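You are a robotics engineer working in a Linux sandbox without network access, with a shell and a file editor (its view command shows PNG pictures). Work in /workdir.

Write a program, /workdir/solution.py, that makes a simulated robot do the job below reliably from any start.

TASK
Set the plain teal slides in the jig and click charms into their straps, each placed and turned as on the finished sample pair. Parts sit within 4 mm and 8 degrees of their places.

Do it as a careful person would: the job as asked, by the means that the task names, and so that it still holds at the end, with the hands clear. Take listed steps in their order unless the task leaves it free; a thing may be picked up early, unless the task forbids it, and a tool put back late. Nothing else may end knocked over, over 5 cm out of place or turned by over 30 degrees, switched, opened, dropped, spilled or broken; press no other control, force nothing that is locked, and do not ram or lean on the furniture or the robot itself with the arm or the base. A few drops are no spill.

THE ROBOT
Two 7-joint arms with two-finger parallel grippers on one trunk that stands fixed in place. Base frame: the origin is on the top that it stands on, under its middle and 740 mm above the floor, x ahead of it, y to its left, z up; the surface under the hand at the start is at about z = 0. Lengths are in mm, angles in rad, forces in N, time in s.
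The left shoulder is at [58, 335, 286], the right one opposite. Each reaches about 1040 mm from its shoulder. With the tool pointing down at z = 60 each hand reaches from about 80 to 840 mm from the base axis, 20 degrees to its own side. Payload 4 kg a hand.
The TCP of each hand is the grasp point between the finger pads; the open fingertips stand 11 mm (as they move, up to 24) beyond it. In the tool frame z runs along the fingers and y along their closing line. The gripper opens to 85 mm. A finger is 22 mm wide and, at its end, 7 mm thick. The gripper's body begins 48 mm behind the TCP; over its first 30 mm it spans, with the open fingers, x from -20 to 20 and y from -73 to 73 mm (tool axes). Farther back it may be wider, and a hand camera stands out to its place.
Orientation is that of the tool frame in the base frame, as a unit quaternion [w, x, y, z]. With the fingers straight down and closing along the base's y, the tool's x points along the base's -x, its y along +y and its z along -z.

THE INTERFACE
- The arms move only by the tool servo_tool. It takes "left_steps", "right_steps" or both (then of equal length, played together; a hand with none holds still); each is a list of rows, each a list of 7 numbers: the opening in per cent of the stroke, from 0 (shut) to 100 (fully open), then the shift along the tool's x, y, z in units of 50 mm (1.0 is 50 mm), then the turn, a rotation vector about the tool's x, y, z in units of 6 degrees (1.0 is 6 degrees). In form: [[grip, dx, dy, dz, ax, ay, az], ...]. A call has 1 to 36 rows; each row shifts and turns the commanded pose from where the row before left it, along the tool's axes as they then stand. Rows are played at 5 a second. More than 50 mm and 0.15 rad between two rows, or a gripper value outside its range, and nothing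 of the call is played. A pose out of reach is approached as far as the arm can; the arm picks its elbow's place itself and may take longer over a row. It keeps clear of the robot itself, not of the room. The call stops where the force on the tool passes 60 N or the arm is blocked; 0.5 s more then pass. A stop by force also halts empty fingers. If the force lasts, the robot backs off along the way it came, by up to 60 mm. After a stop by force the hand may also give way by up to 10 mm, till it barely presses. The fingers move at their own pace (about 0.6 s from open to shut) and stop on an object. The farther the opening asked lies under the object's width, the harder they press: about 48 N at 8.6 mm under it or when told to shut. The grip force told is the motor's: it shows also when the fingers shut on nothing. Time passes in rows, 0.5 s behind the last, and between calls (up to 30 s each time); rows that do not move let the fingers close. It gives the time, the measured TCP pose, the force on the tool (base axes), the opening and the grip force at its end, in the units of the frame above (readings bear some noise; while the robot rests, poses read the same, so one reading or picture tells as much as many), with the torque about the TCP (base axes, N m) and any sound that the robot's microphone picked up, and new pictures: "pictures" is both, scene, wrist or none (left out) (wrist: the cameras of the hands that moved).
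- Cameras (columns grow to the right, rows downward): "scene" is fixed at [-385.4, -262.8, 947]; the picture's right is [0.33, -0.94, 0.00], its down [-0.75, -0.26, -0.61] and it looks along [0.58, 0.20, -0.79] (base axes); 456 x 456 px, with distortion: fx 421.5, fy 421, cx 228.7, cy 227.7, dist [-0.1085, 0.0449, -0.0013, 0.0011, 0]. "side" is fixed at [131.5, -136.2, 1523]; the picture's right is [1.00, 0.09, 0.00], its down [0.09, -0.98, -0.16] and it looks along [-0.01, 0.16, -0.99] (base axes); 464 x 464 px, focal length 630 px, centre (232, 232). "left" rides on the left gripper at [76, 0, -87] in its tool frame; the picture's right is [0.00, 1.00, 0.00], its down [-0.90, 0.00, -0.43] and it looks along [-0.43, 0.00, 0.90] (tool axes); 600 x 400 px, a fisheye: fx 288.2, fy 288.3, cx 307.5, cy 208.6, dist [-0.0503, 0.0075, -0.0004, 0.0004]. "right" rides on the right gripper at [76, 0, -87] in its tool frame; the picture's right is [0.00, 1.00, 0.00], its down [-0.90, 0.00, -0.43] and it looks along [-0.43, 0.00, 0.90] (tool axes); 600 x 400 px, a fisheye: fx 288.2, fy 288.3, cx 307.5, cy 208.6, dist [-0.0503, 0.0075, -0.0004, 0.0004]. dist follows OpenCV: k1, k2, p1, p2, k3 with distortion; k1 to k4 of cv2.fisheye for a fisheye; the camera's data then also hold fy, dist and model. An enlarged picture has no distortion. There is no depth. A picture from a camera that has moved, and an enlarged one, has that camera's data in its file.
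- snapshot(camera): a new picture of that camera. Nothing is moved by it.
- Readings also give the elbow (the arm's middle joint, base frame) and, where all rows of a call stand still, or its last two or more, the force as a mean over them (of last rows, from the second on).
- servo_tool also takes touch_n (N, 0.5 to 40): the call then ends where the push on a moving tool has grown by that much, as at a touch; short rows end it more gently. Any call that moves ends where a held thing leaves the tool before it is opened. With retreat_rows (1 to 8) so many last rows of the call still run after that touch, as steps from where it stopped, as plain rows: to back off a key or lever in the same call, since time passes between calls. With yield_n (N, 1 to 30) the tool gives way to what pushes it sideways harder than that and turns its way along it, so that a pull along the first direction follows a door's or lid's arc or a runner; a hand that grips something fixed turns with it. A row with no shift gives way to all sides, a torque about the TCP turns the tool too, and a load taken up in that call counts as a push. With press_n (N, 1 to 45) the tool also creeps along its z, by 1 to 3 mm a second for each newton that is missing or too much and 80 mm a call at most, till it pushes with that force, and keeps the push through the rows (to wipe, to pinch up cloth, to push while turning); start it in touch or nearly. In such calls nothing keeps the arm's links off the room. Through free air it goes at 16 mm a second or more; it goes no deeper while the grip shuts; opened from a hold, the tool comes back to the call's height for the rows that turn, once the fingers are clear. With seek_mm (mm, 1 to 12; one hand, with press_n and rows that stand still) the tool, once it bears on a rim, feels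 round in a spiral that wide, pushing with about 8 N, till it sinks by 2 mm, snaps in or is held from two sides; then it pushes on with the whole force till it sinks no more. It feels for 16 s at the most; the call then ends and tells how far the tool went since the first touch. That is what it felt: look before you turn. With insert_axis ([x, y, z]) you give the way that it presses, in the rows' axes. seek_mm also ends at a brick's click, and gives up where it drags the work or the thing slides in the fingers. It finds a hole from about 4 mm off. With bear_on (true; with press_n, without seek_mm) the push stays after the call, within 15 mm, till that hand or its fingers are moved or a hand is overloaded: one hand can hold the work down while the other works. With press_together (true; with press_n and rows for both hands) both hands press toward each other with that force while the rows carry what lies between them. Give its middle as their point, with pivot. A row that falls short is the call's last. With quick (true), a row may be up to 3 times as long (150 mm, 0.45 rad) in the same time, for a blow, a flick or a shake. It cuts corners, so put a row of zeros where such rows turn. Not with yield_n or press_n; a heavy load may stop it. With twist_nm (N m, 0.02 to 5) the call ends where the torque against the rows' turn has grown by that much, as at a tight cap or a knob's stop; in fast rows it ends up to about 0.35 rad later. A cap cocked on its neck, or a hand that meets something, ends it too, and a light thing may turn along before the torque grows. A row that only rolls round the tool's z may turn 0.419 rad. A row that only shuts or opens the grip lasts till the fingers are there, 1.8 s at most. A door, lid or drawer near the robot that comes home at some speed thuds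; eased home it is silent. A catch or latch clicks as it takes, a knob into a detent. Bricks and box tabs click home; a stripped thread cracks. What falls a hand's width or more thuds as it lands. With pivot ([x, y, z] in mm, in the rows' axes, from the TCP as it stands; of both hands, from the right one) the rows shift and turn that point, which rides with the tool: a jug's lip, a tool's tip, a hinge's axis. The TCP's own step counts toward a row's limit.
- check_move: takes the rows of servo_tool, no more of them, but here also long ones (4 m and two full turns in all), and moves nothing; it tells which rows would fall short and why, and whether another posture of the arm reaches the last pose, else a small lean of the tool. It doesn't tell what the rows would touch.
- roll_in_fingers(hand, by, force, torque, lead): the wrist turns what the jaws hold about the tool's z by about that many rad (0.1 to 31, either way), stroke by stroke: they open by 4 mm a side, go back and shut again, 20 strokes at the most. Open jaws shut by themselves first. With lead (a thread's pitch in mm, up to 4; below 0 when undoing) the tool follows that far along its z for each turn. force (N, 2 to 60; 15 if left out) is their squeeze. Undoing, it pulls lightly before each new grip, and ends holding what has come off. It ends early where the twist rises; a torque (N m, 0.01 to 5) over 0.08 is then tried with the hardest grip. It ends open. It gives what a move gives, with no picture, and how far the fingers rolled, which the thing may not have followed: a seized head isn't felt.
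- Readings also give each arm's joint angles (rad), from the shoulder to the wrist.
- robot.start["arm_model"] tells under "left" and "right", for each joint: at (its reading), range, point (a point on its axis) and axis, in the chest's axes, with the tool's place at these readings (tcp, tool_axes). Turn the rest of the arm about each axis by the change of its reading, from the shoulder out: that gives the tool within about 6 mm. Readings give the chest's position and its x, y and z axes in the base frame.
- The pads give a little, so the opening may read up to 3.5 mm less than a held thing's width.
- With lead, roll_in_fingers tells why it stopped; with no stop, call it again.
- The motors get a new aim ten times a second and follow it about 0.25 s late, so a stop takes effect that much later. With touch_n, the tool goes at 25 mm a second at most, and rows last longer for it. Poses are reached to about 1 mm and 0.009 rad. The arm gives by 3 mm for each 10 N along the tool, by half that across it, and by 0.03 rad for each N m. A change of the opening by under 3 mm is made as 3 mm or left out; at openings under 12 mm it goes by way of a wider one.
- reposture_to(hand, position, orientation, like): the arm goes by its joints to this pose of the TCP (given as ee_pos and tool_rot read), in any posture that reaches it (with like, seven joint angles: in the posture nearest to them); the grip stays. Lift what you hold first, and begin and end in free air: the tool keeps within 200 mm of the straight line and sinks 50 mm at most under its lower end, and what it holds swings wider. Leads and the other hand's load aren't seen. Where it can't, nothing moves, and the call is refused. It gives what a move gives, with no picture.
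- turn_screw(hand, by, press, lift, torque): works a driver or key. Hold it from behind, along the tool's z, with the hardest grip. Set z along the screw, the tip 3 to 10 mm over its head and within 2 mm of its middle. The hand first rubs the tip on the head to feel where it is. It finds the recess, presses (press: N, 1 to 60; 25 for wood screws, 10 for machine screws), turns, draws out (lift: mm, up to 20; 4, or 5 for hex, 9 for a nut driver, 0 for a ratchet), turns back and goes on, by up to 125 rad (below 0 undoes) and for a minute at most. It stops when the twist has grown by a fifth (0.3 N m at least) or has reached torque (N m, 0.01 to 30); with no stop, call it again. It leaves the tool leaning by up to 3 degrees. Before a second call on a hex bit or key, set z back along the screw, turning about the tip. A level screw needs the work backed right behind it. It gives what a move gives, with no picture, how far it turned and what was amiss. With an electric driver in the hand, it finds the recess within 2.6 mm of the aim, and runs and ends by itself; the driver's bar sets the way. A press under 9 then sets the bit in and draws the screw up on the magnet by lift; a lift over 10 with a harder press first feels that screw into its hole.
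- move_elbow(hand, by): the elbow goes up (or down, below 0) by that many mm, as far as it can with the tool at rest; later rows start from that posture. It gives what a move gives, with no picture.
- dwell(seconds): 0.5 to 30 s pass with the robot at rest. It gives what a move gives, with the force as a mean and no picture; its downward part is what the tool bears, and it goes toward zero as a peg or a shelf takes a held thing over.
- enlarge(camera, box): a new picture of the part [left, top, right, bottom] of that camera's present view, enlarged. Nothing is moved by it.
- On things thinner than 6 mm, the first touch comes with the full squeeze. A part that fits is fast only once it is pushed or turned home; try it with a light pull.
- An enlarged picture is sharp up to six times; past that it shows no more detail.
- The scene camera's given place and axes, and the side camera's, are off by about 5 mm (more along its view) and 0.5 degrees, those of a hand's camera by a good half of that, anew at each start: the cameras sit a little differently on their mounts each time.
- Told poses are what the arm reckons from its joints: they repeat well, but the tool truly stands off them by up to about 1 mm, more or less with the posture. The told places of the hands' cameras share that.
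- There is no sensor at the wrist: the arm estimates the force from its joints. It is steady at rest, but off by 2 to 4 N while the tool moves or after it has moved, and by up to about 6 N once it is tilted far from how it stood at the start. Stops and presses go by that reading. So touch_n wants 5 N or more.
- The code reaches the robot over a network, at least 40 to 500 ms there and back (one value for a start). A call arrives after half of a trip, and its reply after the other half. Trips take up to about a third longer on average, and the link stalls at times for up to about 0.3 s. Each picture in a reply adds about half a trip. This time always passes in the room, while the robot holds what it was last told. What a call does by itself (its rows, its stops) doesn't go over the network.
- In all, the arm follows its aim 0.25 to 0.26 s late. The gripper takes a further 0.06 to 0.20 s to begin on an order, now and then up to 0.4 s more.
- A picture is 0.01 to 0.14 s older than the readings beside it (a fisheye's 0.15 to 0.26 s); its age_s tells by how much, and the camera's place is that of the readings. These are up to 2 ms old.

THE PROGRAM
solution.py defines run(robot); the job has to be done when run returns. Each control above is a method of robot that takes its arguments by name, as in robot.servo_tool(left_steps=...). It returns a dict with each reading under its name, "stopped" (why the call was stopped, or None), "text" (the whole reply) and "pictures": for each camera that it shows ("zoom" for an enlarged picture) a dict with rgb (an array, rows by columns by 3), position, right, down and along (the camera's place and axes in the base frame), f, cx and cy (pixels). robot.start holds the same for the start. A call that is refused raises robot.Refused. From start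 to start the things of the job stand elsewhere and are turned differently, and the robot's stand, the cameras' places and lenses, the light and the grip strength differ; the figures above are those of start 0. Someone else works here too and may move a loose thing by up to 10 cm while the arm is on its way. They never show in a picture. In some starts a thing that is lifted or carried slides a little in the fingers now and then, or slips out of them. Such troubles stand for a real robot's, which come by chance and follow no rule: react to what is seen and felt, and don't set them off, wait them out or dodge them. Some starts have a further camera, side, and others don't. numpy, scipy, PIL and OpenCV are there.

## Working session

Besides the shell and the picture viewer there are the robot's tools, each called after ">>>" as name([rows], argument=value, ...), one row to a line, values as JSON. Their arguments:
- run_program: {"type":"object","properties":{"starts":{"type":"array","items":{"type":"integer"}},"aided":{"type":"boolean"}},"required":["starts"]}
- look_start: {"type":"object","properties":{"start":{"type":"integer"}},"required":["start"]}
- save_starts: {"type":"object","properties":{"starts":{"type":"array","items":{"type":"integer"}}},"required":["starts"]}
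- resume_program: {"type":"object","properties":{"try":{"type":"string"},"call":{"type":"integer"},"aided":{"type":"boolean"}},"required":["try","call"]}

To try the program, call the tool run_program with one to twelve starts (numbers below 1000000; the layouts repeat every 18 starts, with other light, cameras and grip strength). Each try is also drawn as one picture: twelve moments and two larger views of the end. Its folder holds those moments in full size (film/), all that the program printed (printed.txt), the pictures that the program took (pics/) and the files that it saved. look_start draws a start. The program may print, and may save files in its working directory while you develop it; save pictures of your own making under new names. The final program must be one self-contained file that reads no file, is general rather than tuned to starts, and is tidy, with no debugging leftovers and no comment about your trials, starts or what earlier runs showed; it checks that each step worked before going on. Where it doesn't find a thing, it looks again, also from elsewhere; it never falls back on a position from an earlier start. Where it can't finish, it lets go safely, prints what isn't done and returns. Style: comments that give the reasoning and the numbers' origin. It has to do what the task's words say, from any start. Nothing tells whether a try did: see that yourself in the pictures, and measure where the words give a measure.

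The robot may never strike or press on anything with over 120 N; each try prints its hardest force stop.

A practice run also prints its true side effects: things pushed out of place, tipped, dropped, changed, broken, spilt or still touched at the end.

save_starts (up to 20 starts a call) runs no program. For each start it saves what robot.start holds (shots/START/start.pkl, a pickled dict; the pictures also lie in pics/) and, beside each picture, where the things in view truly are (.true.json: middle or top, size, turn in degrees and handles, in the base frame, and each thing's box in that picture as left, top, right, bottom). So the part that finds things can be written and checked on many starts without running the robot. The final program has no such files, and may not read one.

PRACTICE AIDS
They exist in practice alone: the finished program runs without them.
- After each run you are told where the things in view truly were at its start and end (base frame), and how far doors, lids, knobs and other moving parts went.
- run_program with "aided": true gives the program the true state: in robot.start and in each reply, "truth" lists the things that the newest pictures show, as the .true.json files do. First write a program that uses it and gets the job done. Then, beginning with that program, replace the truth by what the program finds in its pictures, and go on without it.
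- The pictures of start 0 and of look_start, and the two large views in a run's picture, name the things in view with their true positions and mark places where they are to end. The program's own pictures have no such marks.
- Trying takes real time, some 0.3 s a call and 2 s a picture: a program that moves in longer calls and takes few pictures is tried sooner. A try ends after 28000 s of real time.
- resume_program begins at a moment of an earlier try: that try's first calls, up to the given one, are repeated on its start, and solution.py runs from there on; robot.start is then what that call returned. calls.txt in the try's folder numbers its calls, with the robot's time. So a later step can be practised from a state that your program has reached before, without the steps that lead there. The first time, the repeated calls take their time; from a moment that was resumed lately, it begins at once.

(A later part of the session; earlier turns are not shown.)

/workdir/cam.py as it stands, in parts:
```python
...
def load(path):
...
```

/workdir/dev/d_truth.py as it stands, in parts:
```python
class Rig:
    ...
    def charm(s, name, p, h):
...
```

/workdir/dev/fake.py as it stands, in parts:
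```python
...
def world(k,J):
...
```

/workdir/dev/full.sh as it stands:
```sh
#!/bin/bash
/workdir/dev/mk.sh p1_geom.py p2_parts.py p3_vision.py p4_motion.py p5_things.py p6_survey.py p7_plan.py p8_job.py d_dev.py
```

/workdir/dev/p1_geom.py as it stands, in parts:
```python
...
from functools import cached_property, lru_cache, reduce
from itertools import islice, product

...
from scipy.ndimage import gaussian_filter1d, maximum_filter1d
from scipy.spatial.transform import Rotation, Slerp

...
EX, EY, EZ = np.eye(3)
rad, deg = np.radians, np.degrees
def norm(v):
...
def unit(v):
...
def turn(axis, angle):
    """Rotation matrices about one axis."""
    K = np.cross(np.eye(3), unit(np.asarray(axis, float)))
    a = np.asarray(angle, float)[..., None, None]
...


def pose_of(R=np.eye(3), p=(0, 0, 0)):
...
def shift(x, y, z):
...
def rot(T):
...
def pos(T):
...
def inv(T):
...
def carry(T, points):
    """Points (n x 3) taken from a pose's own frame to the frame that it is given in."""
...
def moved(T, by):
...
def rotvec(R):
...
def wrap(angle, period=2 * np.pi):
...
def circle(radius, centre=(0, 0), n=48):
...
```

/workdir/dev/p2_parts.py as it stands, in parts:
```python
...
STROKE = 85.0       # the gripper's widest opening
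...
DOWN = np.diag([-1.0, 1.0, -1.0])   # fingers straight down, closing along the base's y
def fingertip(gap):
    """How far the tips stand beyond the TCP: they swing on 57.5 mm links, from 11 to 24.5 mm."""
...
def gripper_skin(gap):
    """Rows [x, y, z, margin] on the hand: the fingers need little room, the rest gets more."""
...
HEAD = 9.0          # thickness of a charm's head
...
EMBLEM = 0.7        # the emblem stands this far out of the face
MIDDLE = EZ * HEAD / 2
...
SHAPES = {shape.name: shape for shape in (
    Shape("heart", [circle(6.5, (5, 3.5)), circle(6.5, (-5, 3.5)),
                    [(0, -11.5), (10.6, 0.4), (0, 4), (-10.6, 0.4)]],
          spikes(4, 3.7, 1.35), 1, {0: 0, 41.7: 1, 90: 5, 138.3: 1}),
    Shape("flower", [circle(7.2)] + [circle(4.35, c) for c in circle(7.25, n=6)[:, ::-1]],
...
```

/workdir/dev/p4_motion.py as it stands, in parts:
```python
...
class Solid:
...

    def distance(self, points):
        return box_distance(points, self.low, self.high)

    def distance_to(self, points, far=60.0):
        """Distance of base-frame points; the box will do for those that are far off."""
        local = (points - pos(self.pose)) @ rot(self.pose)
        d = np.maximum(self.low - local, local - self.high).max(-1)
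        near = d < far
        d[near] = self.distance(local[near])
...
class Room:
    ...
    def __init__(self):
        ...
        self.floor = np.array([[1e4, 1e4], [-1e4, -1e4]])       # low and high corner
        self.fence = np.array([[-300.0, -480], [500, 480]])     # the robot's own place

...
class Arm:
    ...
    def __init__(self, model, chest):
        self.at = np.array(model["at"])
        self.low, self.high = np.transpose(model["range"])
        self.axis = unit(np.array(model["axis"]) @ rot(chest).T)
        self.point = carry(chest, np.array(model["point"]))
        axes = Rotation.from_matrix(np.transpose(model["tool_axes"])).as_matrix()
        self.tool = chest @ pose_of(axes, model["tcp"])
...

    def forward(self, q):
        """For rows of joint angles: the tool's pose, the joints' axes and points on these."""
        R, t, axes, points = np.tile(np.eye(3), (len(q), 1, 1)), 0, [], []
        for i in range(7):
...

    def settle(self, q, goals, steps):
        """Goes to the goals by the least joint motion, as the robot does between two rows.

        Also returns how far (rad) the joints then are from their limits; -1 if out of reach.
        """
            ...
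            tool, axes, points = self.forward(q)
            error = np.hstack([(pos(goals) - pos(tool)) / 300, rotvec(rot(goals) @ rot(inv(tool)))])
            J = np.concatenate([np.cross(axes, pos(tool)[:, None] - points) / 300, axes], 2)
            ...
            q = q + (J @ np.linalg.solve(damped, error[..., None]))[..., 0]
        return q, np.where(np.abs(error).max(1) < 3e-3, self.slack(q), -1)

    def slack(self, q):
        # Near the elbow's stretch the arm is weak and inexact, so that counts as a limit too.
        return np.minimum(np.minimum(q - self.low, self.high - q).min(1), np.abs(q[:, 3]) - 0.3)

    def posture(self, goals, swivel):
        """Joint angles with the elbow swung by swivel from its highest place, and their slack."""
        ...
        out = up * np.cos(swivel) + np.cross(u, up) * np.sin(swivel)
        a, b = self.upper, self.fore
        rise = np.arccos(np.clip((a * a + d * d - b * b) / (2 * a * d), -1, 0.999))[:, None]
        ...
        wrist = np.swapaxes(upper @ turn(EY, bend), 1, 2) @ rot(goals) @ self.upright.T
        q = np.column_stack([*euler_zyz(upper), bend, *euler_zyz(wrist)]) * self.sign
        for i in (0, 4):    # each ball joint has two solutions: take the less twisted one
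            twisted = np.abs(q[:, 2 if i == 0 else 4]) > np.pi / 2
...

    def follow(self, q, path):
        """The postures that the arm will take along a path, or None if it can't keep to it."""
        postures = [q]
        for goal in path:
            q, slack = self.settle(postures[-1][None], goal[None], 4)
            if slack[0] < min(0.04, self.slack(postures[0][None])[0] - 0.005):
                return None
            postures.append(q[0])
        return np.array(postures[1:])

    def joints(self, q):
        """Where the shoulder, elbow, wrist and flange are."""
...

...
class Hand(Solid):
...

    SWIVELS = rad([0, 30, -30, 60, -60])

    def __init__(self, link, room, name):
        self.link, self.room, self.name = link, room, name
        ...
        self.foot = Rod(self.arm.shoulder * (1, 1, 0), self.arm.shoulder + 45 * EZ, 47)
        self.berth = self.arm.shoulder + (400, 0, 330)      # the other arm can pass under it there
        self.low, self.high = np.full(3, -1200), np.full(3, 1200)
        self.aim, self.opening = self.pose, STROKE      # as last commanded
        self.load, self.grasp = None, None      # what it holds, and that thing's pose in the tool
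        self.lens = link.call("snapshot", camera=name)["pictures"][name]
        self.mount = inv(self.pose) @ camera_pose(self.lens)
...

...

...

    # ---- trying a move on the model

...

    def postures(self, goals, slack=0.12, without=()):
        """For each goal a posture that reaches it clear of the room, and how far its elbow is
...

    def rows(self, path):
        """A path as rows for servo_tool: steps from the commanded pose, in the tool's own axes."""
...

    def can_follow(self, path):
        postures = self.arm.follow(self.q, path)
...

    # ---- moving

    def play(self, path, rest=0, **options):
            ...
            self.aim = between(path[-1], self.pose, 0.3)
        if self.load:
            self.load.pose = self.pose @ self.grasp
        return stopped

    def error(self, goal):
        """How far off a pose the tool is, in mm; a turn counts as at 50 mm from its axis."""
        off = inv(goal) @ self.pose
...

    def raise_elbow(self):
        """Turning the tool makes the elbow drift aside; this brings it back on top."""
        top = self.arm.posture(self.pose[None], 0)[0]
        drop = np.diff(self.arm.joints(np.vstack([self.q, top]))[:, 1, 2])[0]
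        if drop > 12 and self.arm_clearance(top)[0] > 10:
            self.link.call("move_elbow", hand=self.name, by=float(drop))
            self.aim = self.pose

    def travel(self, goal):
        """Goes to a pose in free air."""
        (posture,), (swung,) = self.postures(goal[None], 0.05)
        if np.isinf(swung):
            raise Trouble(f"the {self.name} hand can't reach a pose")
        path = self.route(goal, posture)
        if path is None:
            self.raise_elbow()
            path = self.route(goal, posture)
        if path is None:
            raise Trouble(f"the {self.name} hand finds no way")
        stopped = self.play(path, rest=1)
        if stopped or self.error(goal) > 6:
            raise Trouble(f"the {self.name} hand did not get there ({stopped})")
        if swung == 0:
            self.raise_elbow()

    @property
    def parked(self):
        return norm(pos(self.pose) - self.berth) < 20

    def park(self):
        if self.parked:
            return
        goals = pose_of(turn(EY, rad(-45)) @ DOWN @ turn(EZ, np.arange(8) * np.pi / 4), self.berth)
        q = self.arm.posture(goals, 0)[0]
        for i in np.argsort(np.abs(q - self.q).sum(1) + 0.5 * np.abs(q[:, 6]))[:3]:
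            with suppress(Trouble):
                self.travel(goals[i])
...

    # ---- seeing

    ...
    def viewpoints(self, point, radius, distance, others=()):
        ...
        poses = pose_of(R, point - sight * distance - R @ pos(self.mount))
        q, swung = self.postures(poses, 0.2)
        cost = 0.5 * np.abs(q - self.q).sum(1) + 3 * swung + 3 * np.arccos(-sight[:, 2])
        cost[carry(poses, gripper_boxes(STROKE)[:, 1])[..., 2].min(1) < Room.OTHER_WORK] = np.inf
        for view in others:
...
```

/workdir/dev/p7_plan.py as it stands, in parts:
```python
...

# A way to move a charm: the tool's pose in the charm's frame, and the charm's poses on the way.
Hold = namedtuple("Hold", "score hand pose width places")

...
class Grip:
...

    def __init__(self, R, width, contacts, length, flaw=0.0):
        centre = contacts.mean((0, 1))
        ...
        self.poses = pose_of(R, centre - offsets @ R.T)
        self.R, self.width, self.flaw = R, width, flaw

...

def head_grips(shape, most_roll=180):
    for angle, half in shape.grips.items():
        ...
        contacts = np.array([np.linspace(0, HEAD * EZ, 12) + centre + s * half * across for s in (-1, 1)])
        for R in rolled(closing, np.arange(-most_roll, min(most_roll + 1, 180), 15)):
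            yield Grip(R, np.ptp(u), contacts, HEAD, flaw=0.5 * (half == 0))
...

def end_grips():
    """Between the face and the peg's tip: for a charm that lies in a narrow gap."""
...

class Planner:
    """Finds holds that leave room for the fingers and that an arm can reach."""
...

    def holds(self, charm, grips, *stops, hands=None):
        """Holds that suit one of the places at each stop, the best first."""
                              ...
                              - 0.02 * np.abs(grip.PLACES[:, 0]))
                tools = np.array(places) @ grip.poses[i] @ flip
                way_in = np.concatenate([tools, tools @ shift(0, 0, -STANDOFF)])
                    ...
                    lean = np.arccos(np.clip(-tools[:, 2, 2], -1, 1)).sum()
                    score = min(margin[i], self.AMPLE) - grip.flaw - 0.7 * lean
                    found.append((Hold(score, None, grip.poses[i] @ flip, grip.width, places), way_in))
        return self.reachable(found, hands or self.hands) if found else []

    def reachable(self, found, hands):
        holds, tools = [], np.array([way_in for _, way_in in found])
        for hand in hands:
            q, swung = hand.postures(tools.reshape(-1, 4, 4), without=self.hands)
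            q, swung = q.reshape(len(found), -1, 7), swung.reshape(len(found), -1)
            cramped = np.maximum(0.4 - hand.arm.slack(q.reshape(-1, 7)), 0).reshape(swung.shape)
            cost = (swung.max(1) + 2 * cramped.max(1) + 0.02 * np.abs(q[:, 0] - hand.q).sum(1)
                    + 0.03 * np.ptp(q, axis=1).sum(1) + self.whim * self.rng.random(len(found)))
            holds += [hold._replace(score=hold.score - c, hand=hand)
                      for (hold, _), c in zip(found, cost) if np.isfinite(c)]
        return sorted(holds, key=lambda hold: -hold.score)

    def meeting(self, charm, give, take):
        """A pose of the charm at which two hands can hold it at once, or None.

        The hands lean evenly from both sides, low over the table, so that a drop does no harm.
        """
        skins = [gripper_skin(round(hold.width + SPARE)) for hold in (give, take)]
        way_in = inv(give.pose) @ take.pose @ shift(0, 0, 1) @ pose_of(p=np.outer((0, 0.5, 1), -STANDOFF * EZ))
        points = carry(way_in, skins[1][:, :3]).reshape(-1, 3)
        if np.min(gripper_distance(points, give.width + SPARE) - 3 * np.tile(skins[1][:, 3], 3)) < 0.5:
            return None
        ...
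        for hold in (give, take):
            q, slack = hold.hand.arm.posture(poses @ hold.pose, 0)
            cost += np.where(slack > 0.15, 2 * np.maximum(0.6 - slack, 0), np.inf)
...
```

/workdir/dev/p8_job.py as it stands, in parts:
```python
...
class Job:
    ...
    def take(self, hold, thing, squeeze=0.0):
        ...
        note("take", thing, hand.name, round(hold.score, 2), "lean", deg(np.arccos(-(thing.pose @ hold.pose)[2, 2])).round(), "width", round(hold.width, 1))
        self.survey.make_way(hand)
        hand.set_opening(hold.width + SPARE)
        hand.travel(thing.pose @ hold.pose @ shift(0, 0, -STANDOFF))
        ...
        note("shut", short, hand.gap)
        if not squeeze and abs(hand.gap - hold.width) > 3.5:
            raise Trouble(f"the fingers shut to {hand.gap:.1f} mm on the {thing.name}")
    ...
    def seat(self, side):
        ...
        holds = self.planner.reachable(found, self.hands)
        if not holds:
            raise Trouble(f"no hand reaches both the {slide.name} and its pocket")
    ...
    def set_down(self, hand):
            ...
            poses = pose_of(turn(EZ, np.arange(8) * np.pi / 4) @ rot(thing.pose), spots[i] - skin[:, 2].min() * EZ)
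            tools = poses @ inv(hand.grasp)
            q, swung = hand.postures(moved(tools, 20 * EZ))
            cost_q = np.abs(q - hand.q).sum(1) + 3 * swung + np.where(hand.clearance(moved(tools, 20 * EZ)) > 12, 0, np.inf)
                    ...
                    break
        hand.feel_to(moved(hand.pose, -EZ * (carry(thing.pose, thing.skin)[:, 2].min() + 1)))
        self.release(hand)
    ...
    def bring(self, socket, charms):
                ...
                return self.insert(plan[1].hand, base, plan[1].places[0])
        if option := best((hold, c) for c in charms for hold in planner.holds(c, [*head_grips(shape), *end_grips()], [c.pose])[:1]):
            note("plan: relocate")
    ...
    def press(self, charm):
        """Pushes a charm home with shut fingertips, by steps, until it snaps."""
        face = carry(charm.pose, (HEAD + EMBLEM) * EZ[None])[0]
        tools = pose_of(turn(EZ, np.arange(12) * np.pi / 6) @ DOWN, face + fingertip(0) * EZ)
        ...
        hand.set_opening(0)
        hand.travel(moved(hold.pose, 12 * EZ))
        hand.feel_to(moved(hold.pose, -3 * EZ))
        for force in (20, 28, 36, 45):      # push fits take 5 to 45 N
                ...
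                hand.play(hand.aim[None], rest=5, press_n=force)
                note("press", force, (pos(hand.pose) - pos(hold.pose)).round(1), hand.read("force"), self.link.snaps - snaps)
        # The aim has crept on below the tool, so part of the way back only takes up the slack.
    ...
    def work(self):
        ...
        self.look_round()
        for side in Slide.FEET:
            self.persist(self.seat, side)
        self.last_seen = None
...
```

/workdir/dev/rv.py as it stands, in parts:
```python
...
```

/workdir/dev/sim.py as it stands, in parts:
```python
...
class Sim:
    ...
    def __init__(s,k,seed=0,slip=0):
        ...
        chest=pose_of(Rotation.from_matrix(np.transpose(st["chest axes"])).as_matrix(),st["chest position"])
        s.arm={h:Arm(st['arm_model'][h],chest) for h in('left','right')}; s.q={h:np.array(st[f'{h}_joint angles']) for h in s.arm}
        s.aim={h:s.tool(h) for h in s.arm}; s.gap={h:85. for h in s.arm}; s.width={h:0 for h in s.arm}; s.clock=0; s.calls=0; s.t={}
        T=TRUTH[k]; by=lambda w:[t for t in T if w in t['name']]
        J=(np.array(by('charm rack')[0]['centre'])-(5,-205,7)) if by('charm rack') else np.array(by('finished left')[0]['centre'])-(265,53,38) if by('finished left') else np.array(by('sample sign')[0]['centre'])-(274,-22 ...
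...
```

```bash
cd /workdir && cat > /tmp/d1.py <<'E'
exec(open('/workdir/dev/sim.py').read().split("if __name__")[0])
_seat=Job.seat
def seat(self,side):
    try: return _seat(self,side)
    except Trouble:
        slide, pocket = self.slides[side], self.jig.pocket(side)
        grips = pose_of(turn(EZ, rad([90, -90])) @ DOWN, (np.mean(STRAP_ENDS), 0, STRAP_TOP - 2))
        for h in self.hands:
            for g in grips:
                for sw in h.SWIVELS:
                    q,free=h.arm.posture(np.array([slide.pose, pocket]) @ g,sw)
                    print(h.name,round(sw,1),q[0],q[1],free,h.arm_clearance(q,self.hands))
        self.seated.discard(side); raise Missing('x')
Job.seat=seat
_tr=Hand.travel
def travel(self,goal):
    try: return _tr(self,goal)
    except Trouble as t:
        if 'no way' in str(t) and self.load:
            (posture,),(sw,)=self.postures(goal[None],0.05)
            print('q',self.q,'to',posture,sw,pos(self.aim),pos(goal),'clear',self.clearance(np.array([self.aim,goal])),self.arm_clearance(np.array([self.q,posture])))
            start, s = self.aim, np.linspace(0, 1, 21)[:, None]
            swing = self.arm.forward(self.q + s * (posture - self.q))[0]
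            swing[0], swing[-1] = start, goal
            for back, floor in product((0, 70), (0, 60, 130, 260)):
                ends = swing @ shift(0, 0, -back)
                for places in (pos(ends[0]) + s * (pos(ends[-1]) - pos(ends[0])), pos(ends)):
                    lifted = pose_of(rot(swing), np.maximum(places, (-np.inf, -np.inf, floor)))
                    poses = np.concatenate([[start, ends[0]], lifted, [ends[-1], goal]])
                    path = spaced(poses, 40, 0.125); ps=self.arm.follow(self.q,path)
                    print(back,floor,self.clearance(spaced(poses, 20, 0.1)).min().round(1),None if ps is None else self.arm_clearance(ps).min().round(1))
            sys.exit()
        raise
Hand.travel=travel
QUIET=True
play(1)
E
timeout 550 python /tmp/d1.py
```

```text
left 0.0 [-0.49  0.41 -0.    2.47  0.    0.26 -0.8 ] [ 0.45  0.46 -0.    2.26  0.    0.42  1.12] [0.06 0.27] [50. 50.]
left 0.5 [ 0.24  0.58  1.01  2.5  -1.03  0.57  0.35] [ 1.13  0.61  0.96  2.29 -0.86  0.67  2.04] [0.03 0.25] [50. 50.]
left -0.5 [-1.18  0.63 -0.96  2.45  1.09  0.58 -1.97] [-0.2   0.67 -0.91  2.24  0.9   0.67  0.19] [0.08 0.29] [50. 50.]
left 1.0 [ 0.44  0.94  1.52  2.5  -1.19  1.05  0.65] [ 1.35  0.97  1.47  2.29 -1.15  1.12  2.38] [0.03 0.24] [50. 50.]
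left -1.0 [-1.35  1.01 -1.42  2.44  1.28  1.06 -2.26] [-0.39  1.03 -1.39  2.23  1.21  1.12 -0.14] [0.09 0.3 ] [-29.15  50.  ]
left 0.0 [-0.49  0.41 -0.    2.47  0.    0.26  2.34] [ 0.45  0.46 -0.    2.26  0.    0.42 -2.02] [0.06 0.27] [50. 50.]
left 0.5 [ 0.24  0.58  1.01  2.5  -1.03  0.57 -2.79] [ 1.13  0.61  0.96  2.29 -0.87  0.67 -1.1 ] [0.03 0.25] [50. 50.]
left -0.5 [-1.18  0.63 -0.96  2.45  1.09  0.58  1.17] [-0.2   0.67 -0.91  2.24  0.9   0.67 -2.95] [0.08 0.11] [50. 50.]
left 1.0 [ 0.44  0.94  1.52  2.5  -1.19  1.05 -2.49] [ 1.35  0.97  1.47  2.29 -1.15  1.12 -0.76] [0.03 0.24] [50. 50.]
left -1.0 [-1.35  1.01 -1.42  2.44  1.28  1.06  0.88] [-0.39  1.03 -1.39  2.23  1.21  1.12  3.  ] [0.09 0.06] [-29.19  50.  ]
right 0.0 [-2.05  2.73 -1.93  1.54  0.06 -0.86  2.24] [ 1.07  0.9  -0.    1.24  0.    1.   -2.64] [-1.    0.41] [-367.16   50.  ]
right 0.5 [-2.33  0.58  2.87  1.64  0.13  0.51 -0.79] [ 0.78  1.   -0.63  1.23  0.59  1.1  -3.02] [-1.    0.03] [-77.85  50.  ]
right -0.5 [-2.35 -0.74  1.15 -2.88 -0.09  1.38  3.1 ] [ 1.38  0.96  0.64  1.26 -0.58  1.1  -2.26] [-1.    0.79] [50. 50.]
right 1.0 [ 1.99  2.16  1.24  2.25  0.45 -2.08  0.24] [ 0.61  1.21 -1.17  1.22  1.08  1.35  3.01] [-1.    0.04] [-90.07  50.  ]
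right -1.0 [ 2.37  2.27  0.76  0.95 -0.82  1.21  1.94] [ 1.58  1.16  1.19  1.27 -1.06  1.36 -2.01] [-1.    0.68] [-363.54   39.08]
right 0.0 [ 2.26  2.91 -1.2   2.27 -0.14  1.99 -0.05] [ 1.07  0.9  -0.    1.24  0.    1.    0.5 ] [-1.    0.94] [-198.92   50.  ]
right 0.5 [ 1.6   1.63  2.44  0.62 -2.16  1.72 -2.83] [ 0.78  1.   -0.63  1.23  0.59  1.1   0.12] [-1.    0.93] [-0.97 50.  ]
right -0.5 [ 0.57 -1.12 -0.99  2.4  -1.41 -2.8   2.79] [ 1.38  0.96  0.64  1.26 -0.58  1.1   0.88] [-1.    0.94] [-113.23   50.  ]
right 1.0 [ 1.41 -2.62 -2.84  2.81  0.17  1.31 -2.95] [ 0.61  1.21 -1.17  1.22  1.08  1.35 -0.13] [-1.    0.69] [-238.3   50. ]
right -1.0 [ 0.73  2.72 -2.   -0.82  1.19 -2.45 -1.84] [ 1.58  1.16  1.19  1.27 -1.06  1.36  1.13] [-1.    0.68] [-379.35   39.17]
Setback: x.
q [ 1.57  0.79 -0.01  1.52  0.02  0.82  2.38] to [1.58 0.89 0.   1.66 0.55 1.27 0.43] 0.0 [ 60.49 203.25  58.05] [211.4   18.6   73.26] clear [24.92 24.  ] [20.22 44.8 ]
0 0 21.4 -82.7
0 0 10.1 -84.4
0 60 21.4 -82.7
0 60 10.7 -83.6
0 130 24.0 -67.0
0 130 24.0 -66.6
0 260 7.1 -33.9
0 260 7.1 -32.1
70 0 23.9 -67.8
70 0 24.0 -70.6
70 60 23.9 -67.8
70 60 24.0 -70.6
70 130 23.9 -66.6
70 130 24.0 -66.4
70 260 7.7 -39.4
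70 260 7.9 -38.3
```

```bash
cd /workdir && cat > /tmp/d2.py <<'E'
exec(open('/workdir/dev/fake.py').read()); exec(open('/workdir/dev/rv.py').read())
V_=run_views('runs/018_start0'); ks=[k for k in V_ if 346<=k<=351]; print(ks)
sh=SHAPES['fish']; fits=search_charm(sh,[V_[k] for k in ks],np.array([358,235,10.])); pose,share=max(fits,key=lambda f:f[1]); np.set_printoptions(precision=2,suppress=True); print(pose,share, carry(pose,sh.skin)[:,2].min())
room,hands,jig,rack,slides=world(0,np.array([310,45,0.])); c=room.add(Charm(sh,pose)); P=Planner(room,hands)
for name,gs in(('head',list(head_grips(sh))),('peg',list(peg_grips(pose))),('end',list(end_grips()))):
    print(name,[(round(P.margins(g,pose,g.margin,(c,*hands)).max(),1),round(float((rot(pose)@g.R)[2,2]),2)) for g in gs if (rot(pose)@g.R)[2,2]<-0.6], len(P.holds(c,gs,[pose])))
pickle.dump(pose,open('/tmp/fishpose.pkl','wb'))
E
python /tmp/d2.py; python dev/w.py runs/018_start0 3 400 345 351
```

```text
[348, 351]
[[  0.35   0.53   0.77 354.84]
 [ -0.8    0.6   -0.05 234.73]
 [ -0.48  -0.6    0.64   6.92]
 [  0.     0.     0.     1.  ]] 0.8685897435897436 -0.33890684906798807
head [(np.float64(-1.0), -0.64), (np.float64(-1.0), -0.77), (np.float64(-1.0), -0.85), (np.float64(-1.0), -0.88), (np.float64(-1.0), -0.84), (np.float64(-1.0), -0.74), (np.float64(-1.0), -0.6), (np.float64(-1.0), -0.63), (np.float64(-1.0), -0.74), (np.float64(-1.0), -0.79), (np.float64(-1.0), -0.79), (np.float64(-1.0), -0.74), (np.float64(-1.0), -0.64)] 0
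peg [(np.float64(-1.0), -0.77), (np.float64(-1.0), -0.74), (np.float64(-1.0), -0.67), (np.float64(-1.0), -0.67), (np.float64(-1.0), -0.74)] 0
end [(np.float64(-1.0), -0.62), (np.float64(-1.0), -0.72), (np.float64(-1.0), -0.77), (np.float64(-1.0), -0.76), (np.float64(-1.0), -0.7), (np.float64(-1.0), -0.6)] 0
```

View /tmp/a.png

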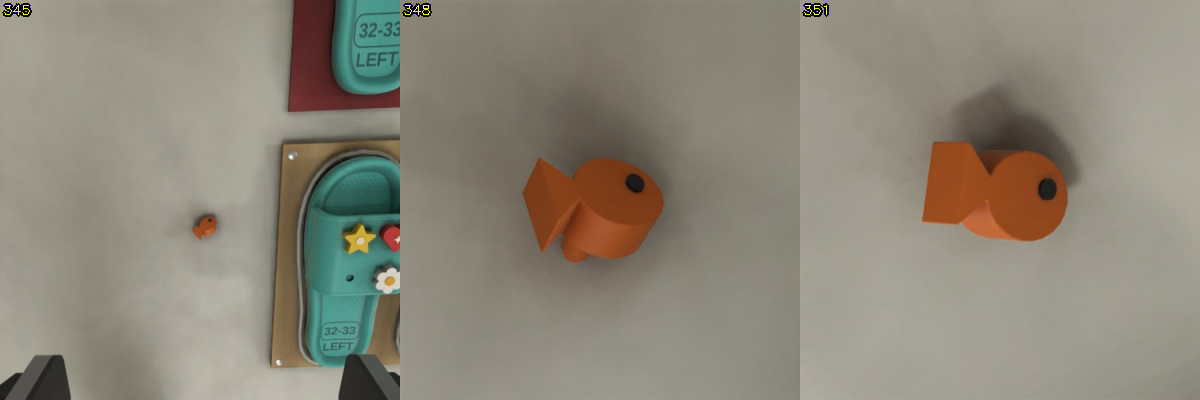

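```bash
cd /workdir && cp -r dev dev_bak_018 && python - <<'E'
import re
def sub(path,old,new,count=1):
    s=open(path).read(); assert old in s,(path,old[:60]); open(path,'w').write(s.replace(old,new,count))
def between_(path,a,b,new):
    s=open(path).read(); i=s.index(a); j=s.index(b,i); open(path,'w').write(s[:i]+new+s[j:])
open('/workdir/dev/ed.py','w').write('''def sub(path,old,new,count=1):
    path='/workdir/dev/'+path; s=open(path).read(); assert old in s,(path,old[:60]); open(path,'w').write(s.replace(old,new,count))
def cut(path,a,b,new):
    path='/workdir/dev/'+path; s=open(path).read(); i=s.index(a); j=len(s) if b is None else s.index(b,i); open(path,'w').write(s[:i]+new+s[j:])
''')
exec(open('/workdir/dev/ed.py').read())
sub('p1_geom.py','from scipy.spatial.transform','from scipy.spatial.distance import cdist\nfrom scipy.spatial.transform')
P='p4_motion.py'
cut(P,'    def posture(self, goals, swivel):','        a, b = self.upper','''    def posture(self, goals):
        """Joint angles with the elbow at its highest place, and their slack."""
        span = pos(goals) - goals[:, :3, 2] * self.wrist - self.shoulder
        d, u = norm(span), unit(span)
        out = unit(EZ - u * u[:, 2:])
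''')
cut(P,'    def follow(self, q, path):','    def joints(self, q):','''    def follow(self, q, path):
        """The present posture and those that the arm will take, as far as it can keep to a path."""
        postures, least = [q], min(0.03, self.slack(q[None])[0] - 0.005)
        for goal in path:
            q, slack = self.settle(postures[-1][None], goal[None], 4)
            if slack[0] < least:
                break
            postures.append(q[0])
        return np.array(postures)

''')
sub(P,'''    SWIVELS = rad([0, 30, -30, 60, -60])

''','')
sub(P,'self.low, self.high = np.full(3, -1200), np.full(3, 1200)','self.low, self.high = np.array([(-56, -76, -230), (98, 76, 25)])')
sub(P,"self.load, self.grasp = None, None      # what it holds, and that thing's pose in the tool","self.load, self.grasp = None, None      # what it holds, and that thing's pose in the tool\n        self.width = 0.0                        # of that thing, between the fingers")
cut(P,'''    def distance(self, points):
        d = gripper_distance''','    # ---- trying','''    def distance(self, points):
        return gripper_distance(points, self.gap)

    def distance_to(self, points, far=60.0):
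        balls = self.arm.links(self.q[None])[0]
        return np.minimum(super().distance_to(points, far), (cdist(points, balls[:, :3]) - balls[:, 3]).min(1))

''')
cut(P,'    def postures(self, goals','    def rows(self','''    def postures(self, goals, without=()):
        """For each goal the arm's posture, and its slack; that is -1 if the arm has no room."""
        q, slack = self.arm.posture(goals)
        return q, np.where(self.arm_clearance(q, without) > 10, slack, -1)

''')
cut(P,'    def can_follow(self, path):','    # ---- moving','''    def followable(self, path):
        """The first part of a path, as far as the arm can follow it clear of the room."""
        room = self.arm_clearance(self.arm.follow(self.q, path))
        return path[:np.argmax(np.r_[room[1:] < min(0, room[0] - 1), True])]

    def allowed(self, path):
        """Whether the robot itself finds nothing against a path."""
        rows = self.rows(path[::-(len(path) // 36 + 1)][::-1])
        return "fall short" not in self.link.call("check_move", **{f"{self.name}_steps": rows})["text"]

    def routes(self, goal, posture):
        """Paths to a pose on which the hand and its load stay clear, the lowest first.

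        The tool turns as it would if the joints went evenly to the given posture, so that none
        of them is asked to pass its limit.  Near either end it may follow its own axis.
        """
        start, s = self.aim, np.linspace(0, 1, 21)[:, None]
        swing = self.arm.forward(self.q + s * (posture - self.q))[0]
        swing[0], swing[-1] = start, goal
        margin = min(12, self.clearance(np.array([start, goal])).min() - 1)
        for back, floor in product((0, 70), (0, 60, 90, 130, 180, 260, 340)):
            ends = swing @ shift(0, 0, -back)
            for places in (pos(ends[0]) + s * (pos(ends[-1]) - pos(ends[0])), pos(ends)):
                if 0 < floor < places[:, 2].min():
                    continue
                lifted = pose_of(rot(swing), np.maximum(places, (-np.inf, -np.inf, floor)))
                poses = np.concatenate([[start, ends[0]], lifted, [ends[-1], goal]])
                if self.clearance(spaced(poses, 20, 0.1)).min() > margin:
                    yield spaced(poses, 40, 0.125)

    def leg(self, goal, posture):
        """A whole path to a pose, or else most of the part of one that gets the farthest."""
        parts = []
        for path in self.routes(goal, posture):
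            part = self.followable(path)
            if len(part) == len(path) and self.allowed(path):
                return path
            parts.append((len(part) / len(path), part[:len(part) * 2 // 3]))
        for _, part in sorted(parts, key=lambda item: -item[0])[:4]:
            if len(part) > 1 and self.allowed(part):
                return part
        raise Trouble(f"the {self.name} hand finds no way")

''')
sub(P,'''        if self.load:
            self.load.pose = self.pose @ self.grasp
        return stopped''','''        if self.load:
            self.load.pose = self.pose @ self.grasp
        if stopped and "left the tool" in stopped:
            self.load = None
            raise Trouble(f"something slipped out of the {self.name} hand")
        return stopped''')
cut(P,'    def raise_elbow(self):','    # ---- seeing','''    def raise_elbow(self):
        """Turning the tool makes the elbow drift aside; this brings it back on top."""
        top = self.arm.posture(self.pose[None])[0]
        drop = np.diff(self.arm.joints(np.vstack([self.q, top]))[:, 1, 2])[0]
        if drop > 8 and self.arm_clearance(top)[0] > 0:
            self.link.call("move_elbow", hand=self.name, by=float(drop))
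            self.aim = self.pose

    def travel(self, goal):
        """Goes to a pose in free air; in several legs if the elbow would drift into something."""
        (posture,), (slack,) = self.postures(goal[None])
        if slack < 0.035:
            raise Trouble(f"the {self.name} hand can't reach a pose")
        for _ in range(6):
            path = self.leg(goal, posture)
            stopped = self.play(path, rest=1)
            if stopped or self.error(path[-1]) > 6:
                raise Trouble(f"the {self.name} hand did not get there ({stopped})")
            self.raise_elbow()
            if np.allclose(path[-1], goal, atol=0.01):
                return
        raise Trouble(f"the {self.name} hand gets no nearer")

    @property
    def parked(self):
        return norm(pos(self.pose) - self.berth) < 20

    def park(self):
        goals = pose_of(turn(EY, rad(-45)) @ DOWN @ turn(EZ, np.arange(8) * np.pi / 4), self.berth)
        q = self.arm.posture(goals)[0]
        for i in np.argsort(np.abs(q - self.q).sum(1) + 0.9 * np.abs(q[:, 6]))[:3]:
            with suppress(Trouble):
                if not self.parked:
                    self.travel(goals[i])

''')
sub(P,'''        q, swung = self.postures(poses, 0.2)
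        cost = 0.5 * np.abs(q - self.q).sum(1) + 3 * swung + 3 * np.arccos(-sight[:, 2])
''','''        q, slack = self.postures(poses)
        cost = np.where(slack > 0.2, 0.5 * np.abs(q - self.q).sum(1) + 3 * np.arccos(-sight[:, 2]), np.inf)
''')
P='p7_plan.py'
sub(P,'''# A way to move a charm: the tool's pose in the charm's frame, and the charm's poses on the way.
Hold = namedtuple("Hold", "score hand pose width places")''','''# A way to move a thing: the tool's pose in the thing's frame, the thing's width there and how much
# less the fingers may shut to, and the thing's poses on the way.
Hold = namedtuple("Hold", "score hand pose width give places")''')
sub(P,'def __init__(self, R, width, contacts, length, flaw=0.0):','def __init__(self, R, width, contacts, length, flaw=0.0, give=3.5):')
sub(P,'self.R, self.width, self.flaw = R, width, flaw','self.R, self.width, self.flaw, self.give = R, width, flaw, give')
sub(P,'def head_grips(shape, most_roll=180):','def head_grips(shape, most_roll):')
sub(P,'np.arange(-most_roll, min(most_roll + 1, 180), 15)','np.arange(-most_roll, most_roll + 1, 15)')
cut(P,'def end_grips():','class Planner:','''def pinches(charm):
    """Grips from above on whatever sticks out, good enough to carry a charm out of a corner.

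    The farther the two touched points are out of line, the more it will turn as the pads shut.
    """
    for R in rot(charm.pose).T @ turn(EZ, rad(np.arange(0, 180, 10))) @ DOWN:
        across, closing, down = R.T
        u = (charm.skin - MIDDLE) @ closing
        skew = np.cross(charm.skin[u > u.max() - 0.4].mean(0) - charm.skin[u < u.min() + 0.4].mean(0), closing)
        contacts = MIDDLE + closing * (u.max() + u.min()) / 2 + circle(4, n=12) @ np.array([across, down])
        for lean in turn(closing, rad([0, 20, -20, 40, -40])):
            yield Grip(lean @ R, np.ptp(u), contacts[None], 5, flaw=norm(skew) / 8, give=np.ptp(u) - 4)


''')
cut(P,'                tools = np.array(places) @ grip.poses[i] @ flip','    def meeting(self','''                score = min(margin[i], self.AMPLE) - grip.flaw
                found.append(Hold(score, None, grip.poses[i] @ flip, grip.width, grip.give, places))
        return self.feasible(found, charm)

    def feasible(self, found, thing):
        """Those holds that have room and are in reach, each with its hand; the best first."""
        roomy, ways_in, holds = [], [], []
        for hold in found:
            tools = np.array(hold.places) @ hold.pose
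            way_in = np.concatenate([tools, tools @ shift(0, 0, -STANDOFF)])
            skin = carry_balls(way_in, gripper_skin(round(hold.width + SPARE)))
            if self.room.clearance(skin, (thing, *self.hands)).min() > 0:
                lean = np.arccos(np.clip(-tools[:, 2, 2], -1, 1)).sum()
                roomy.append(hold._replace(score=hold.score - 0.7 * lean))
                ways_in.append(way_in)
        for hand in self.hands if roomy else ():
            q, slack = hand.postures(np.concatenate(ways_in), self.hands)
            q, slack = q.reshape(len(roomy), -1, 7), slack.reshape(len(roomy), -1).min(1)
            cost = (2.5 * np.maximum(0.4 - slack, 0) + 0.02 * np.abs(q[:, 0] - hand.q).sum(1)
                    + 0.03 * np.ptp(q, axis=1).sum(1) + self.whim * self.rng.random(len(roomy)))
            holds += [hold._replace(score=hold.score - c, hand=hand)
                      for hold, c, free in zip(roomy, cost, slack) if free > 0.08]
        return sorted(holds, key=lambda hold: -hold.score)

''')
sub(P,'def holds(self, charm, grips, *stops, hands=None):','def holds(self, charm, grips, *stops):')
sub(P,'hold.hand.arm.posture(poses @ hold.pose, 0)','hold.hand.arm.posture(poses @ hold.pose)')
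P='p8_job.py'
sub(P,'''        if not squeeze and abs(hand.gap - hold.width) > 3.5:''','''        if not hold.width - hold.give < hand.gap < hold.width + 3.5:''')
cut(P,'        grips = pose_of(turn(EZ, rad([90, -90]))','        if not holds:','''        grips = pose_of(turn(EX, rad([0, 15, -15, 30, -30]))[:, None] @ turn(EZ, rad([90, -90])) @ DOWN,
                        (np.mean(STRAP_ENDS), 0, STRAP_TOP - 2)).reshape(-1, 4, 4)
        holds = self.planner.feasible([Hold(0, None, grip, STROKE - SPARE, 30, (slide.pose, pocket))
                                       for grip in grips], slide)
''')
cut(P,'            q, swung = hand.postures(moved(tools','        hand.feel_to(moved(hand.pose, -EZ','''            q, slack = hand.postures(tools)
            good = (slack > 0.1) & (hand.clearance(tools) > 12)
            if good.any():
                with suppress(Trouble):
                    hand.travel(tools[good][np.argmin(np.abs(q[good] - hand.q).sum(1))])
                    break
''')
sub(P,'tools = poses @ inv(hand.grasp)','tools = moved(poses @ inv(hand.grasp), 20 * EZ)')
sub(P,'[*head_grips(shape), *end_grips()]','pinches(c)')
cut(P,'        face = carry(charm.pose, (HEAD','        self.survey.make_way(hand)\n        hand.set_opening(0)','''        level = pose_of(p=carry(charm.pose, (HEAD + EMBLEM) * EZ[None])[0])
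        tools = pose_of(turn(EZ, np.arange(12) * np.pi / 6) @ DOWN, fingertip(0) * EZ)
        holds = self.planner.feasible([Hold(0, None, tool, 0, 0, [moved(level, 3 * EZ)]) for tool in tools], charm)
        if not holds:
            raise Trouble(f"no hand can press the {charm.name}")
        hold = max(holds, key=lambda hold: hold.score - min(1, hold.hand.error(level @ hold.pose) / 200))
        hand, touch, snaps, self.subject = hold.hand, level @ hold.pose, self.link.snaps, charm
''')
sub(P,'hand.travel(moved(hold.pose, 12 * EZ))\n        hand.feel_to(moved(hold.pose, -3 * EZ))','hand.travel(moved(touch, 12 * EZ))\n        hand.feel_to(moved(touch, -3 * EZ))')
sub(P,'(pos(hand.pose) - pos(hold.pose)).round(1)','(pos(hand.pose) - pos(touch)).round(1)')
sub(P,'''        for side in Slide.FEET:
            self.persist(self.seat, side)''','''        # The nearer slide goes first, so that the other one need not be carried over it.
        for side in sorted(self.slides, key=lambda side: norm(pos(self.slides[side].pose) - pos(self.jig.pose))):
            self.persist(self.seat, side)''')
E
cat > dev/sims.sh <<'E'
#!/bin/bash
# dev/sims.sh tag seed slip layouts...
t=$1; s=$2; p=$3; shift 3; mkdir -p /tmp/sim
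echo "$@" | tr ' ' '\n' | xargs -P 2 -I{} sh -c "python /workdir/dev/sim.py {} $s $p > /tmp/sim/${t}_{}.txt 2>&1"
for k in "$@"; do grep -h "Setback\|SIM\|Not done\|Error\|####\|relocate" /tmp/sim/${t}_$k.txt | cut -c1-220 | uniq -c | sed 's/^ *1 //'; done
E
chmod +x dev/sims.sh; timeout 570 dev/sims.sh a 0 0 0 1
```

```text
(no output)
```

```bash
cd /workdir && tail -n 30 /tmp/sim/a_0.txt | cut -c1-200; tail -n 30 /tmp/sim/a_1.txt | cut -c1-200; ps aux | grep sim.py | head; uptime
```

```text
 191   349 take flower charm right 1.38 lean 0.0 width 21.3
 197   359 shut 0.0 21.25
 202   368 insert short 0.0 [0. 0. 0.]
 204   372 offset 1.2 0.0
 209   379 press 20 [-0.  0. -3.] [0. 0. 0.] 0
 210   381 press 28 [ 0. -0. -3.] [0. 0. 0.] 1
 211   383 ===== the star charm on the left slide
 211   383 plan: direct to left slide
 211   383 take star charm left 1.74 lean 0.0 width 22.9
Setback: the left hand finds no way.
 236   430 plan: direct to left slide
 236   430 take star charm left 1.58 lean 0.0 width 23.0
Setback: the left hand finds no way.
 246   448 plan: direct to left slide
 246   448 take star charm left 0.13 lean 2.0 width 24.0
Setback: the left hand finds no way.
 259   482 plan: direct to left slide
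 259   482 take star charm left -0.08 lean 2.0 width 24.0
Setback: the left hand finds no way.
Setback: neither hand can look at a place.
 261   485 plan: relocate
 261   485 take star charm left 0.98 lean 20.0 width 25.1
Setback: the left hand finds no way.
 262   486 ===== the star charm on the right slide
 284   530 plan: direct to right slide
 284   530 take star charm left 1.71 lean 0.0 width 22.9
Setback: the left hand finds no way.
Setback: neither hand can look at a place.
 301   558 plan: direct to right slide
 301   558 take star charm left 1.48 lean 0.0 width 22.9
 352   651 plan: relocate
/workdir/dev/p8_job.py:140: RuntimeWarning: invalid value encountered in arccos
  note("take", thing, hand.name, round(hold.score, 2), "lean", deg(np.arccos(-(thing.pose @ hold.pose)[2, 2])).round(), "width", round(hold.width, 1))
 352   651 take fish charm right 1.53 lean nan width 21.7
 359   663 shut 0.0 21.71
 372   683 plan: relocate
 372   683 take fish charm right 1.61 lean 0.0 width 24.8
 378   693 shut 0.0 24.82
 391   712 plan: direct to Rack
 391   712 take fish charm right 0.05 lean 13.0 width 22.9
 397   721 shut 0.0 22.9
 403   736 insert short 0.0 [0. 0. 0.]
 405   739 plan: direct to right slide
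 405   739 take fish charm right 1.84 lean 0.0 width 14.2
 412   753 shut 0.0 14.2
 417   761 insert short 0.0 [0. 0. 0.]
Setback: the fish charm on the right slide won't sit right.
 419   764 offset 1.2 0.0
 424   772 press 20 [ 0.  0. -3.] [0. 0. 0.] 0
 425   774 press 28 [ 0.  0. -3.] [0. 0. 0.] 1
 433   790 check heart charm 0.0 0.0 1.0
 433   790 check flower charm 0.0 0.0 1.0
 433   790 check star charm 0.0 0.0 1.0
 433   790 check fish charm 0.0 0.0 1.0
 438   799 check heart charm 0.0 0.0 1.0
 438   799 check flower charm 0.0 0.0 1.0
 438   799 check star charm 0.0 0.0 1.0
 438   799 check fish charm 0.0 0.0 1.0
Both slides are finished.
#### layout 1 seed 0: clock 803 calls 440 cpu 239 {'check': 35, 'servo': 688, 'look': 41, 'elbow': 38}
agent     4508  0.0  0.0   4320  2668 ?        S    16:17   0:00 grep sim.py
 16:17:40 up  6:47,  0 users,  load average: 0.75, 1.09, 0.92
```

```bash
cd /workdir && python - <<'E'
exec(open('/workdir/dev/ed.py').read())
sub('p1_geom.py','''    """Rotation matrices about one axis."""
    K = np.cross(np.eye(3), unit(np.asarray(axis, float)))''','''    """Rotation matrices."""
    K = np.cross(np.eye(3), unit(np.asarray(axis, float))[..., None, :])''')
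P='p4_motion.py'
cut(P,'        R, t, axes, points = np.tile','    def settle(','''        R = turn(self.axis, q - self.at)
        T = pose_of(R, self.point - np.einsum("njab,jb->nja", R, self.point))
        for i in range(1, 7):
            T[:, i] = T[:, i - 1] @ T[:, i]
        axes, points = (np.einsum("njab,jb->nja", rot(T), v) for v in (self.axis, self.point))
        return T[:, 6] @ self.tool, axes, points + pos(T)

''')
sub(P,'rotvec(rot(goals) @ rot(inv(tool)))','rotvec(rot(goals) @ np.swapaxes(rot(tool), 1, 2))')
sub(P,'''        self.low, self.high = np.transpose(model["range"])
''','''        self.low, self.high = np.transpose(model["range"])
        # Past the upright the shoulder winds itself up, and a stretched elbow is weak and inexact.
        self.low[1:4], self.high[2] = (0, -1.8, 0.3), 1.8
''')
cut(P,"        # Near the elbow's stretch",'    def posture(','''        return np.minimum(q - self.low, self.high - q).min(1)

''')
cut(P,'    def posture(self, goals):','        span = pos','''    def posture(self, goals, like=None):
        """Joint angles with the elbow at its highest place, and their slack.

        The wrist can make each turn in two ways.  It takes the one that is nearer to the
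        posture like, if that is within its limits; without like, the less twisted one.
        """
''')
cut(P,'        for i in (0, 4):    # each ball','    def follow(','''        q, reached = self.settle(q, goals, 4)
        both = wrap(np.array([q, q * (1, 1, 1, 1, 1, -1, 1) + (0, 0, 0, 0, np.pi, 0, np.pi)]))
        slack = np.where(reached, [self.slack(way) for way in both], -1)
        way = np.abs(both[..., 4]) if like is None else np.abs(both - like).sum(2) + 99 * (slack < 0.05)
        pick = way.argmin(0), np.arange(len(q))
        return both[pick], slack[pick]

''')
sub(P,'''        Also returns how far (rad) the joints then are from their limits; -1 if out of reach.''','''        Also returns whether they were reached.''')
sub(P,'return q, np.where(np.abs(error).max(1) < 3e-3, self.slack(q), -1)','return q, np.abs(error).max(1) < 3e-3')
sub(P,'''    def slack(self, q):
''','''    def slack(self, q):
        """How far (rad) the joints are from their limits."""
''')
sub(P,'''            q, slack = self.settle(postures[-1][None], goal[None], 4)
            if slack[0] < least:''','''            q, reached = self.settle(postures[-1][None], goal[None], 4)
            if not reached[0] or self.slack(q)[0] < least:''')
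sub(P,'''        q = np.column_stack([*euler_zyz(upper), bend, *euler_zyz(wrist)]) * self.sign
''','''        azimuth = np.arctan2(u[:, 1], u[:, 0])
        q = np.column_stack([azimuth, np.arccos(u[:, 2]) - rise[:, 0], 0 * d, bend, *euler_zyz(wrist)]) * self.sign
''')
sub(P,'''        self.berth = self.arm.shoulder + (400, 0, 330)      # the other arm can pass under it there
''','''        # Parked, the arm stands tall with the hand hanging down, so that the other can pass under it.
        self.berths = np.array([(0, 0.25, 0, 0.6, 0, 1.8, roll) for roll in np.arange(-2, 2.1, 0.5)])
''')
cut(P,'    def travel(self, goal):','        for _ in range(6):','''    def travel(self, goal):
        """Goes to a pose in free air; in several legs if the elbow would drift into something."""
        if self.postures(goal[None], like=self.q)[1] < 0.035:
            raise Trouble(f"the {self.name} hand can't reach a pose")
''')
sub(P,'path = self.leg(goal, posture)','path = self.leg(goal)')
sub(P,'''    def postures(self, goals, without=()):''','''    def postures(self, goals, without=(), like=None):''')
sub(P,'q, slack = self.arm.posture(goals)\n        return q, np.where','q, slack = self.arm.posture(goals, like)\n        return q, np.where')
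cut(P,'    def leg(self, goal, posture):','            part = self.followable','''    def leg(self, goal):
        """A whole path to a pose, or else most of the part of one that gets the farthest."""
        parts = []
        (near,), (plain,) = (self.arm.posture(goal[None], like)[0] for like in (self.q, None))
        for path in chain(self.routes(goal, near), () if np.allclose(near, plain) else self.routes(goal, plain)):
''')
cut(P,'    @property\n    def parked(self):','    # ---- seeing','''    @property
    def parked(self):
        return norm(pos(self.pose) - pos(self.arm.forward(self.berths)[0][0])) < 20

    def park(self):
        cost = np.abs(self.berths[:, 6] - self.q[6]) + 0.9 * np.abs(self.berths[:, 6])
        for goal in self.arm.forward(self.berths[np.argsort(cost)[:4]])[0]:
            with suppress(Trouble):
                if not self.parked:
                    self.travel(goal)

''')
sub(P,'np.array([[-300.0, -480], [500, 480]])','np.array([[-300.0, -480], [640, 480]])')
sub('p1_geom.py','from itertools import islice, product','from itertools import chain, islice, product')
cut('sim.py','def leg(self,goal,posture):','        SIM.fails','''def leg(self,goal):
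    try: return _leg(self,goal)
    except Trouble:
        posture=self.arm.posture(goal[None],self.q)[0][0]
''')
sub('sim.py',"s.arm={h:Arm(st['arm_model'][h],chest) for h in('left','right')};","s.arm={h:Arm(st['arm_model'][h],chest) for h in('left','right')}\n        for h in s.arm: s.arm[h].low,s.arm[h].high=np.transpose(st['arm_model'][h]['range'])\n        pass;")
sub('sims.sh','Setback\\|SIM','NOWAY\\|Setback\\|SIM')
E
python - <<'E'
exec(open('/workdir/dev/sim.py').read().split("if __name__")[0])
K=0; SIM=Sim(0); j=Job(SIM)
for h in j.hands:
    T=h.arm.forward(h.berths)[0]; print(h.name,h.arm.sign,pos(T[0]),T[0][:3,2],h.arm.posture(T)[0][4],h.clearance(T))
E
timeout 560 dev/sims.sh a 0 0 0 3
```

```text
left [-1.  1.  1.  1.  1.  1.  1.] [546.6  328.77 628.17] [ 0.47 -0.   -0.88] [ 0.    0.25  0.    0.6  -0.    1.8   0.  ] [36.58 35.28 39.46 46.42 42.19 46.42 39.46 35.28 36.59]
right [ 1.  1. -1.  1. -1.  1. -1.] [ 546.52 -328.62  628.08] [ 0.47 -0.   -0.88] [ 0.    0.25  0.    0.6  -0.    1.8   0.  ] [36.66 35.35 39.5  46.44 42.17 46.38 39.43 35.25 36.57]
NOWAY left q [ 1.27  0.78 -0.    1.35 -0.37  1.14  1.98] to [ 1.29  0.76  0.    1.38 -0.37  1.13 -0.13] [ 118. -209.  126.] [ 104. -205.  131.] clear [15.62 17.08] [50. 50.]
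NOWAY left q [1.62 0.71 0.18 1.49 0.16 1.17 2.03] to [ 1.3   0.91 -0.    0.95  0.    1.28  1.77] [ 167. -124.  129.] [ 229. -280.  145.] clear [50.   14.49] [15.69 19.97]
NOWAY left q [1.62 0.71 0.18 1.49 0.16 1.17 2.03] to [ 1.3   0.82 -0.    1.14  0.    1.19  1.24] [ 167. -124.  129.] [ 217. -248.  145.] clear [50.   15.27] [15.69 23.44]
NOWAY left q [ 0.45  0.5  -0.62  1.52 -3.02 -0.26  2.93] to [ 0.    0.25  0.    0.6  -0.    1.8   0.5 ] [ 462. -256.  376.] [547. 329. 628.] clear [19.22 50.  ] [50. 50.]
NOWAY left q [ 0.45  0.5  -0.62  1.52 -3.02 -0.26  2.93] to [ 0.    0.25  0.    0.6  -0.    1.8   0.  ] [ 462. -256.  376.] [547. 329. 628.] clear [19.22 50.  ] [50. 50.]
    try: run(SIM)
    if SIM.fails>int(os.environ.get('MAXFAIL',4)): raise RuntimeError('too many')
RuntimeError: too many
#### layout 0 seed 0: clock 293 calls 156 cpu 52 {'check': 16, 'servo': 235, 'elbow': 24, 'look': 18}
NOWAY left q [ 1.37  0.69 -0.05  1.4   0.04  1.06  1.66] to [ 1.25  0.77  0.    1.37 -0.36  1.14  0.44] [ 153. -203.  146.] [ 131. -199.  128.] clear [16.03 32.33] [16.97 50.  ]
      2 Setback: the left hand can't reach a pose.
NOWAY left q [ 1.42  0.62 -0.3   1.71  0.7   0.72  0.45] to [ 1.39  0.79 -0.    1.53 -0.09  0.72  0.27] [ 112. -213.  129.] [ 139. -227.   62.] clear [15.8   6.88] [50.   35.15]
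Setback: the left hand finds no way.
      2 Setback: the left hand can't reach a pose.
 273   503 plan: relocate
 350   653 plan: relocate
#### layout 3 seed 0: clock 775 calls 415 cpu 219 {'check': 34, 'servo': 675, 'elbow': 27, 'look': 40}
```

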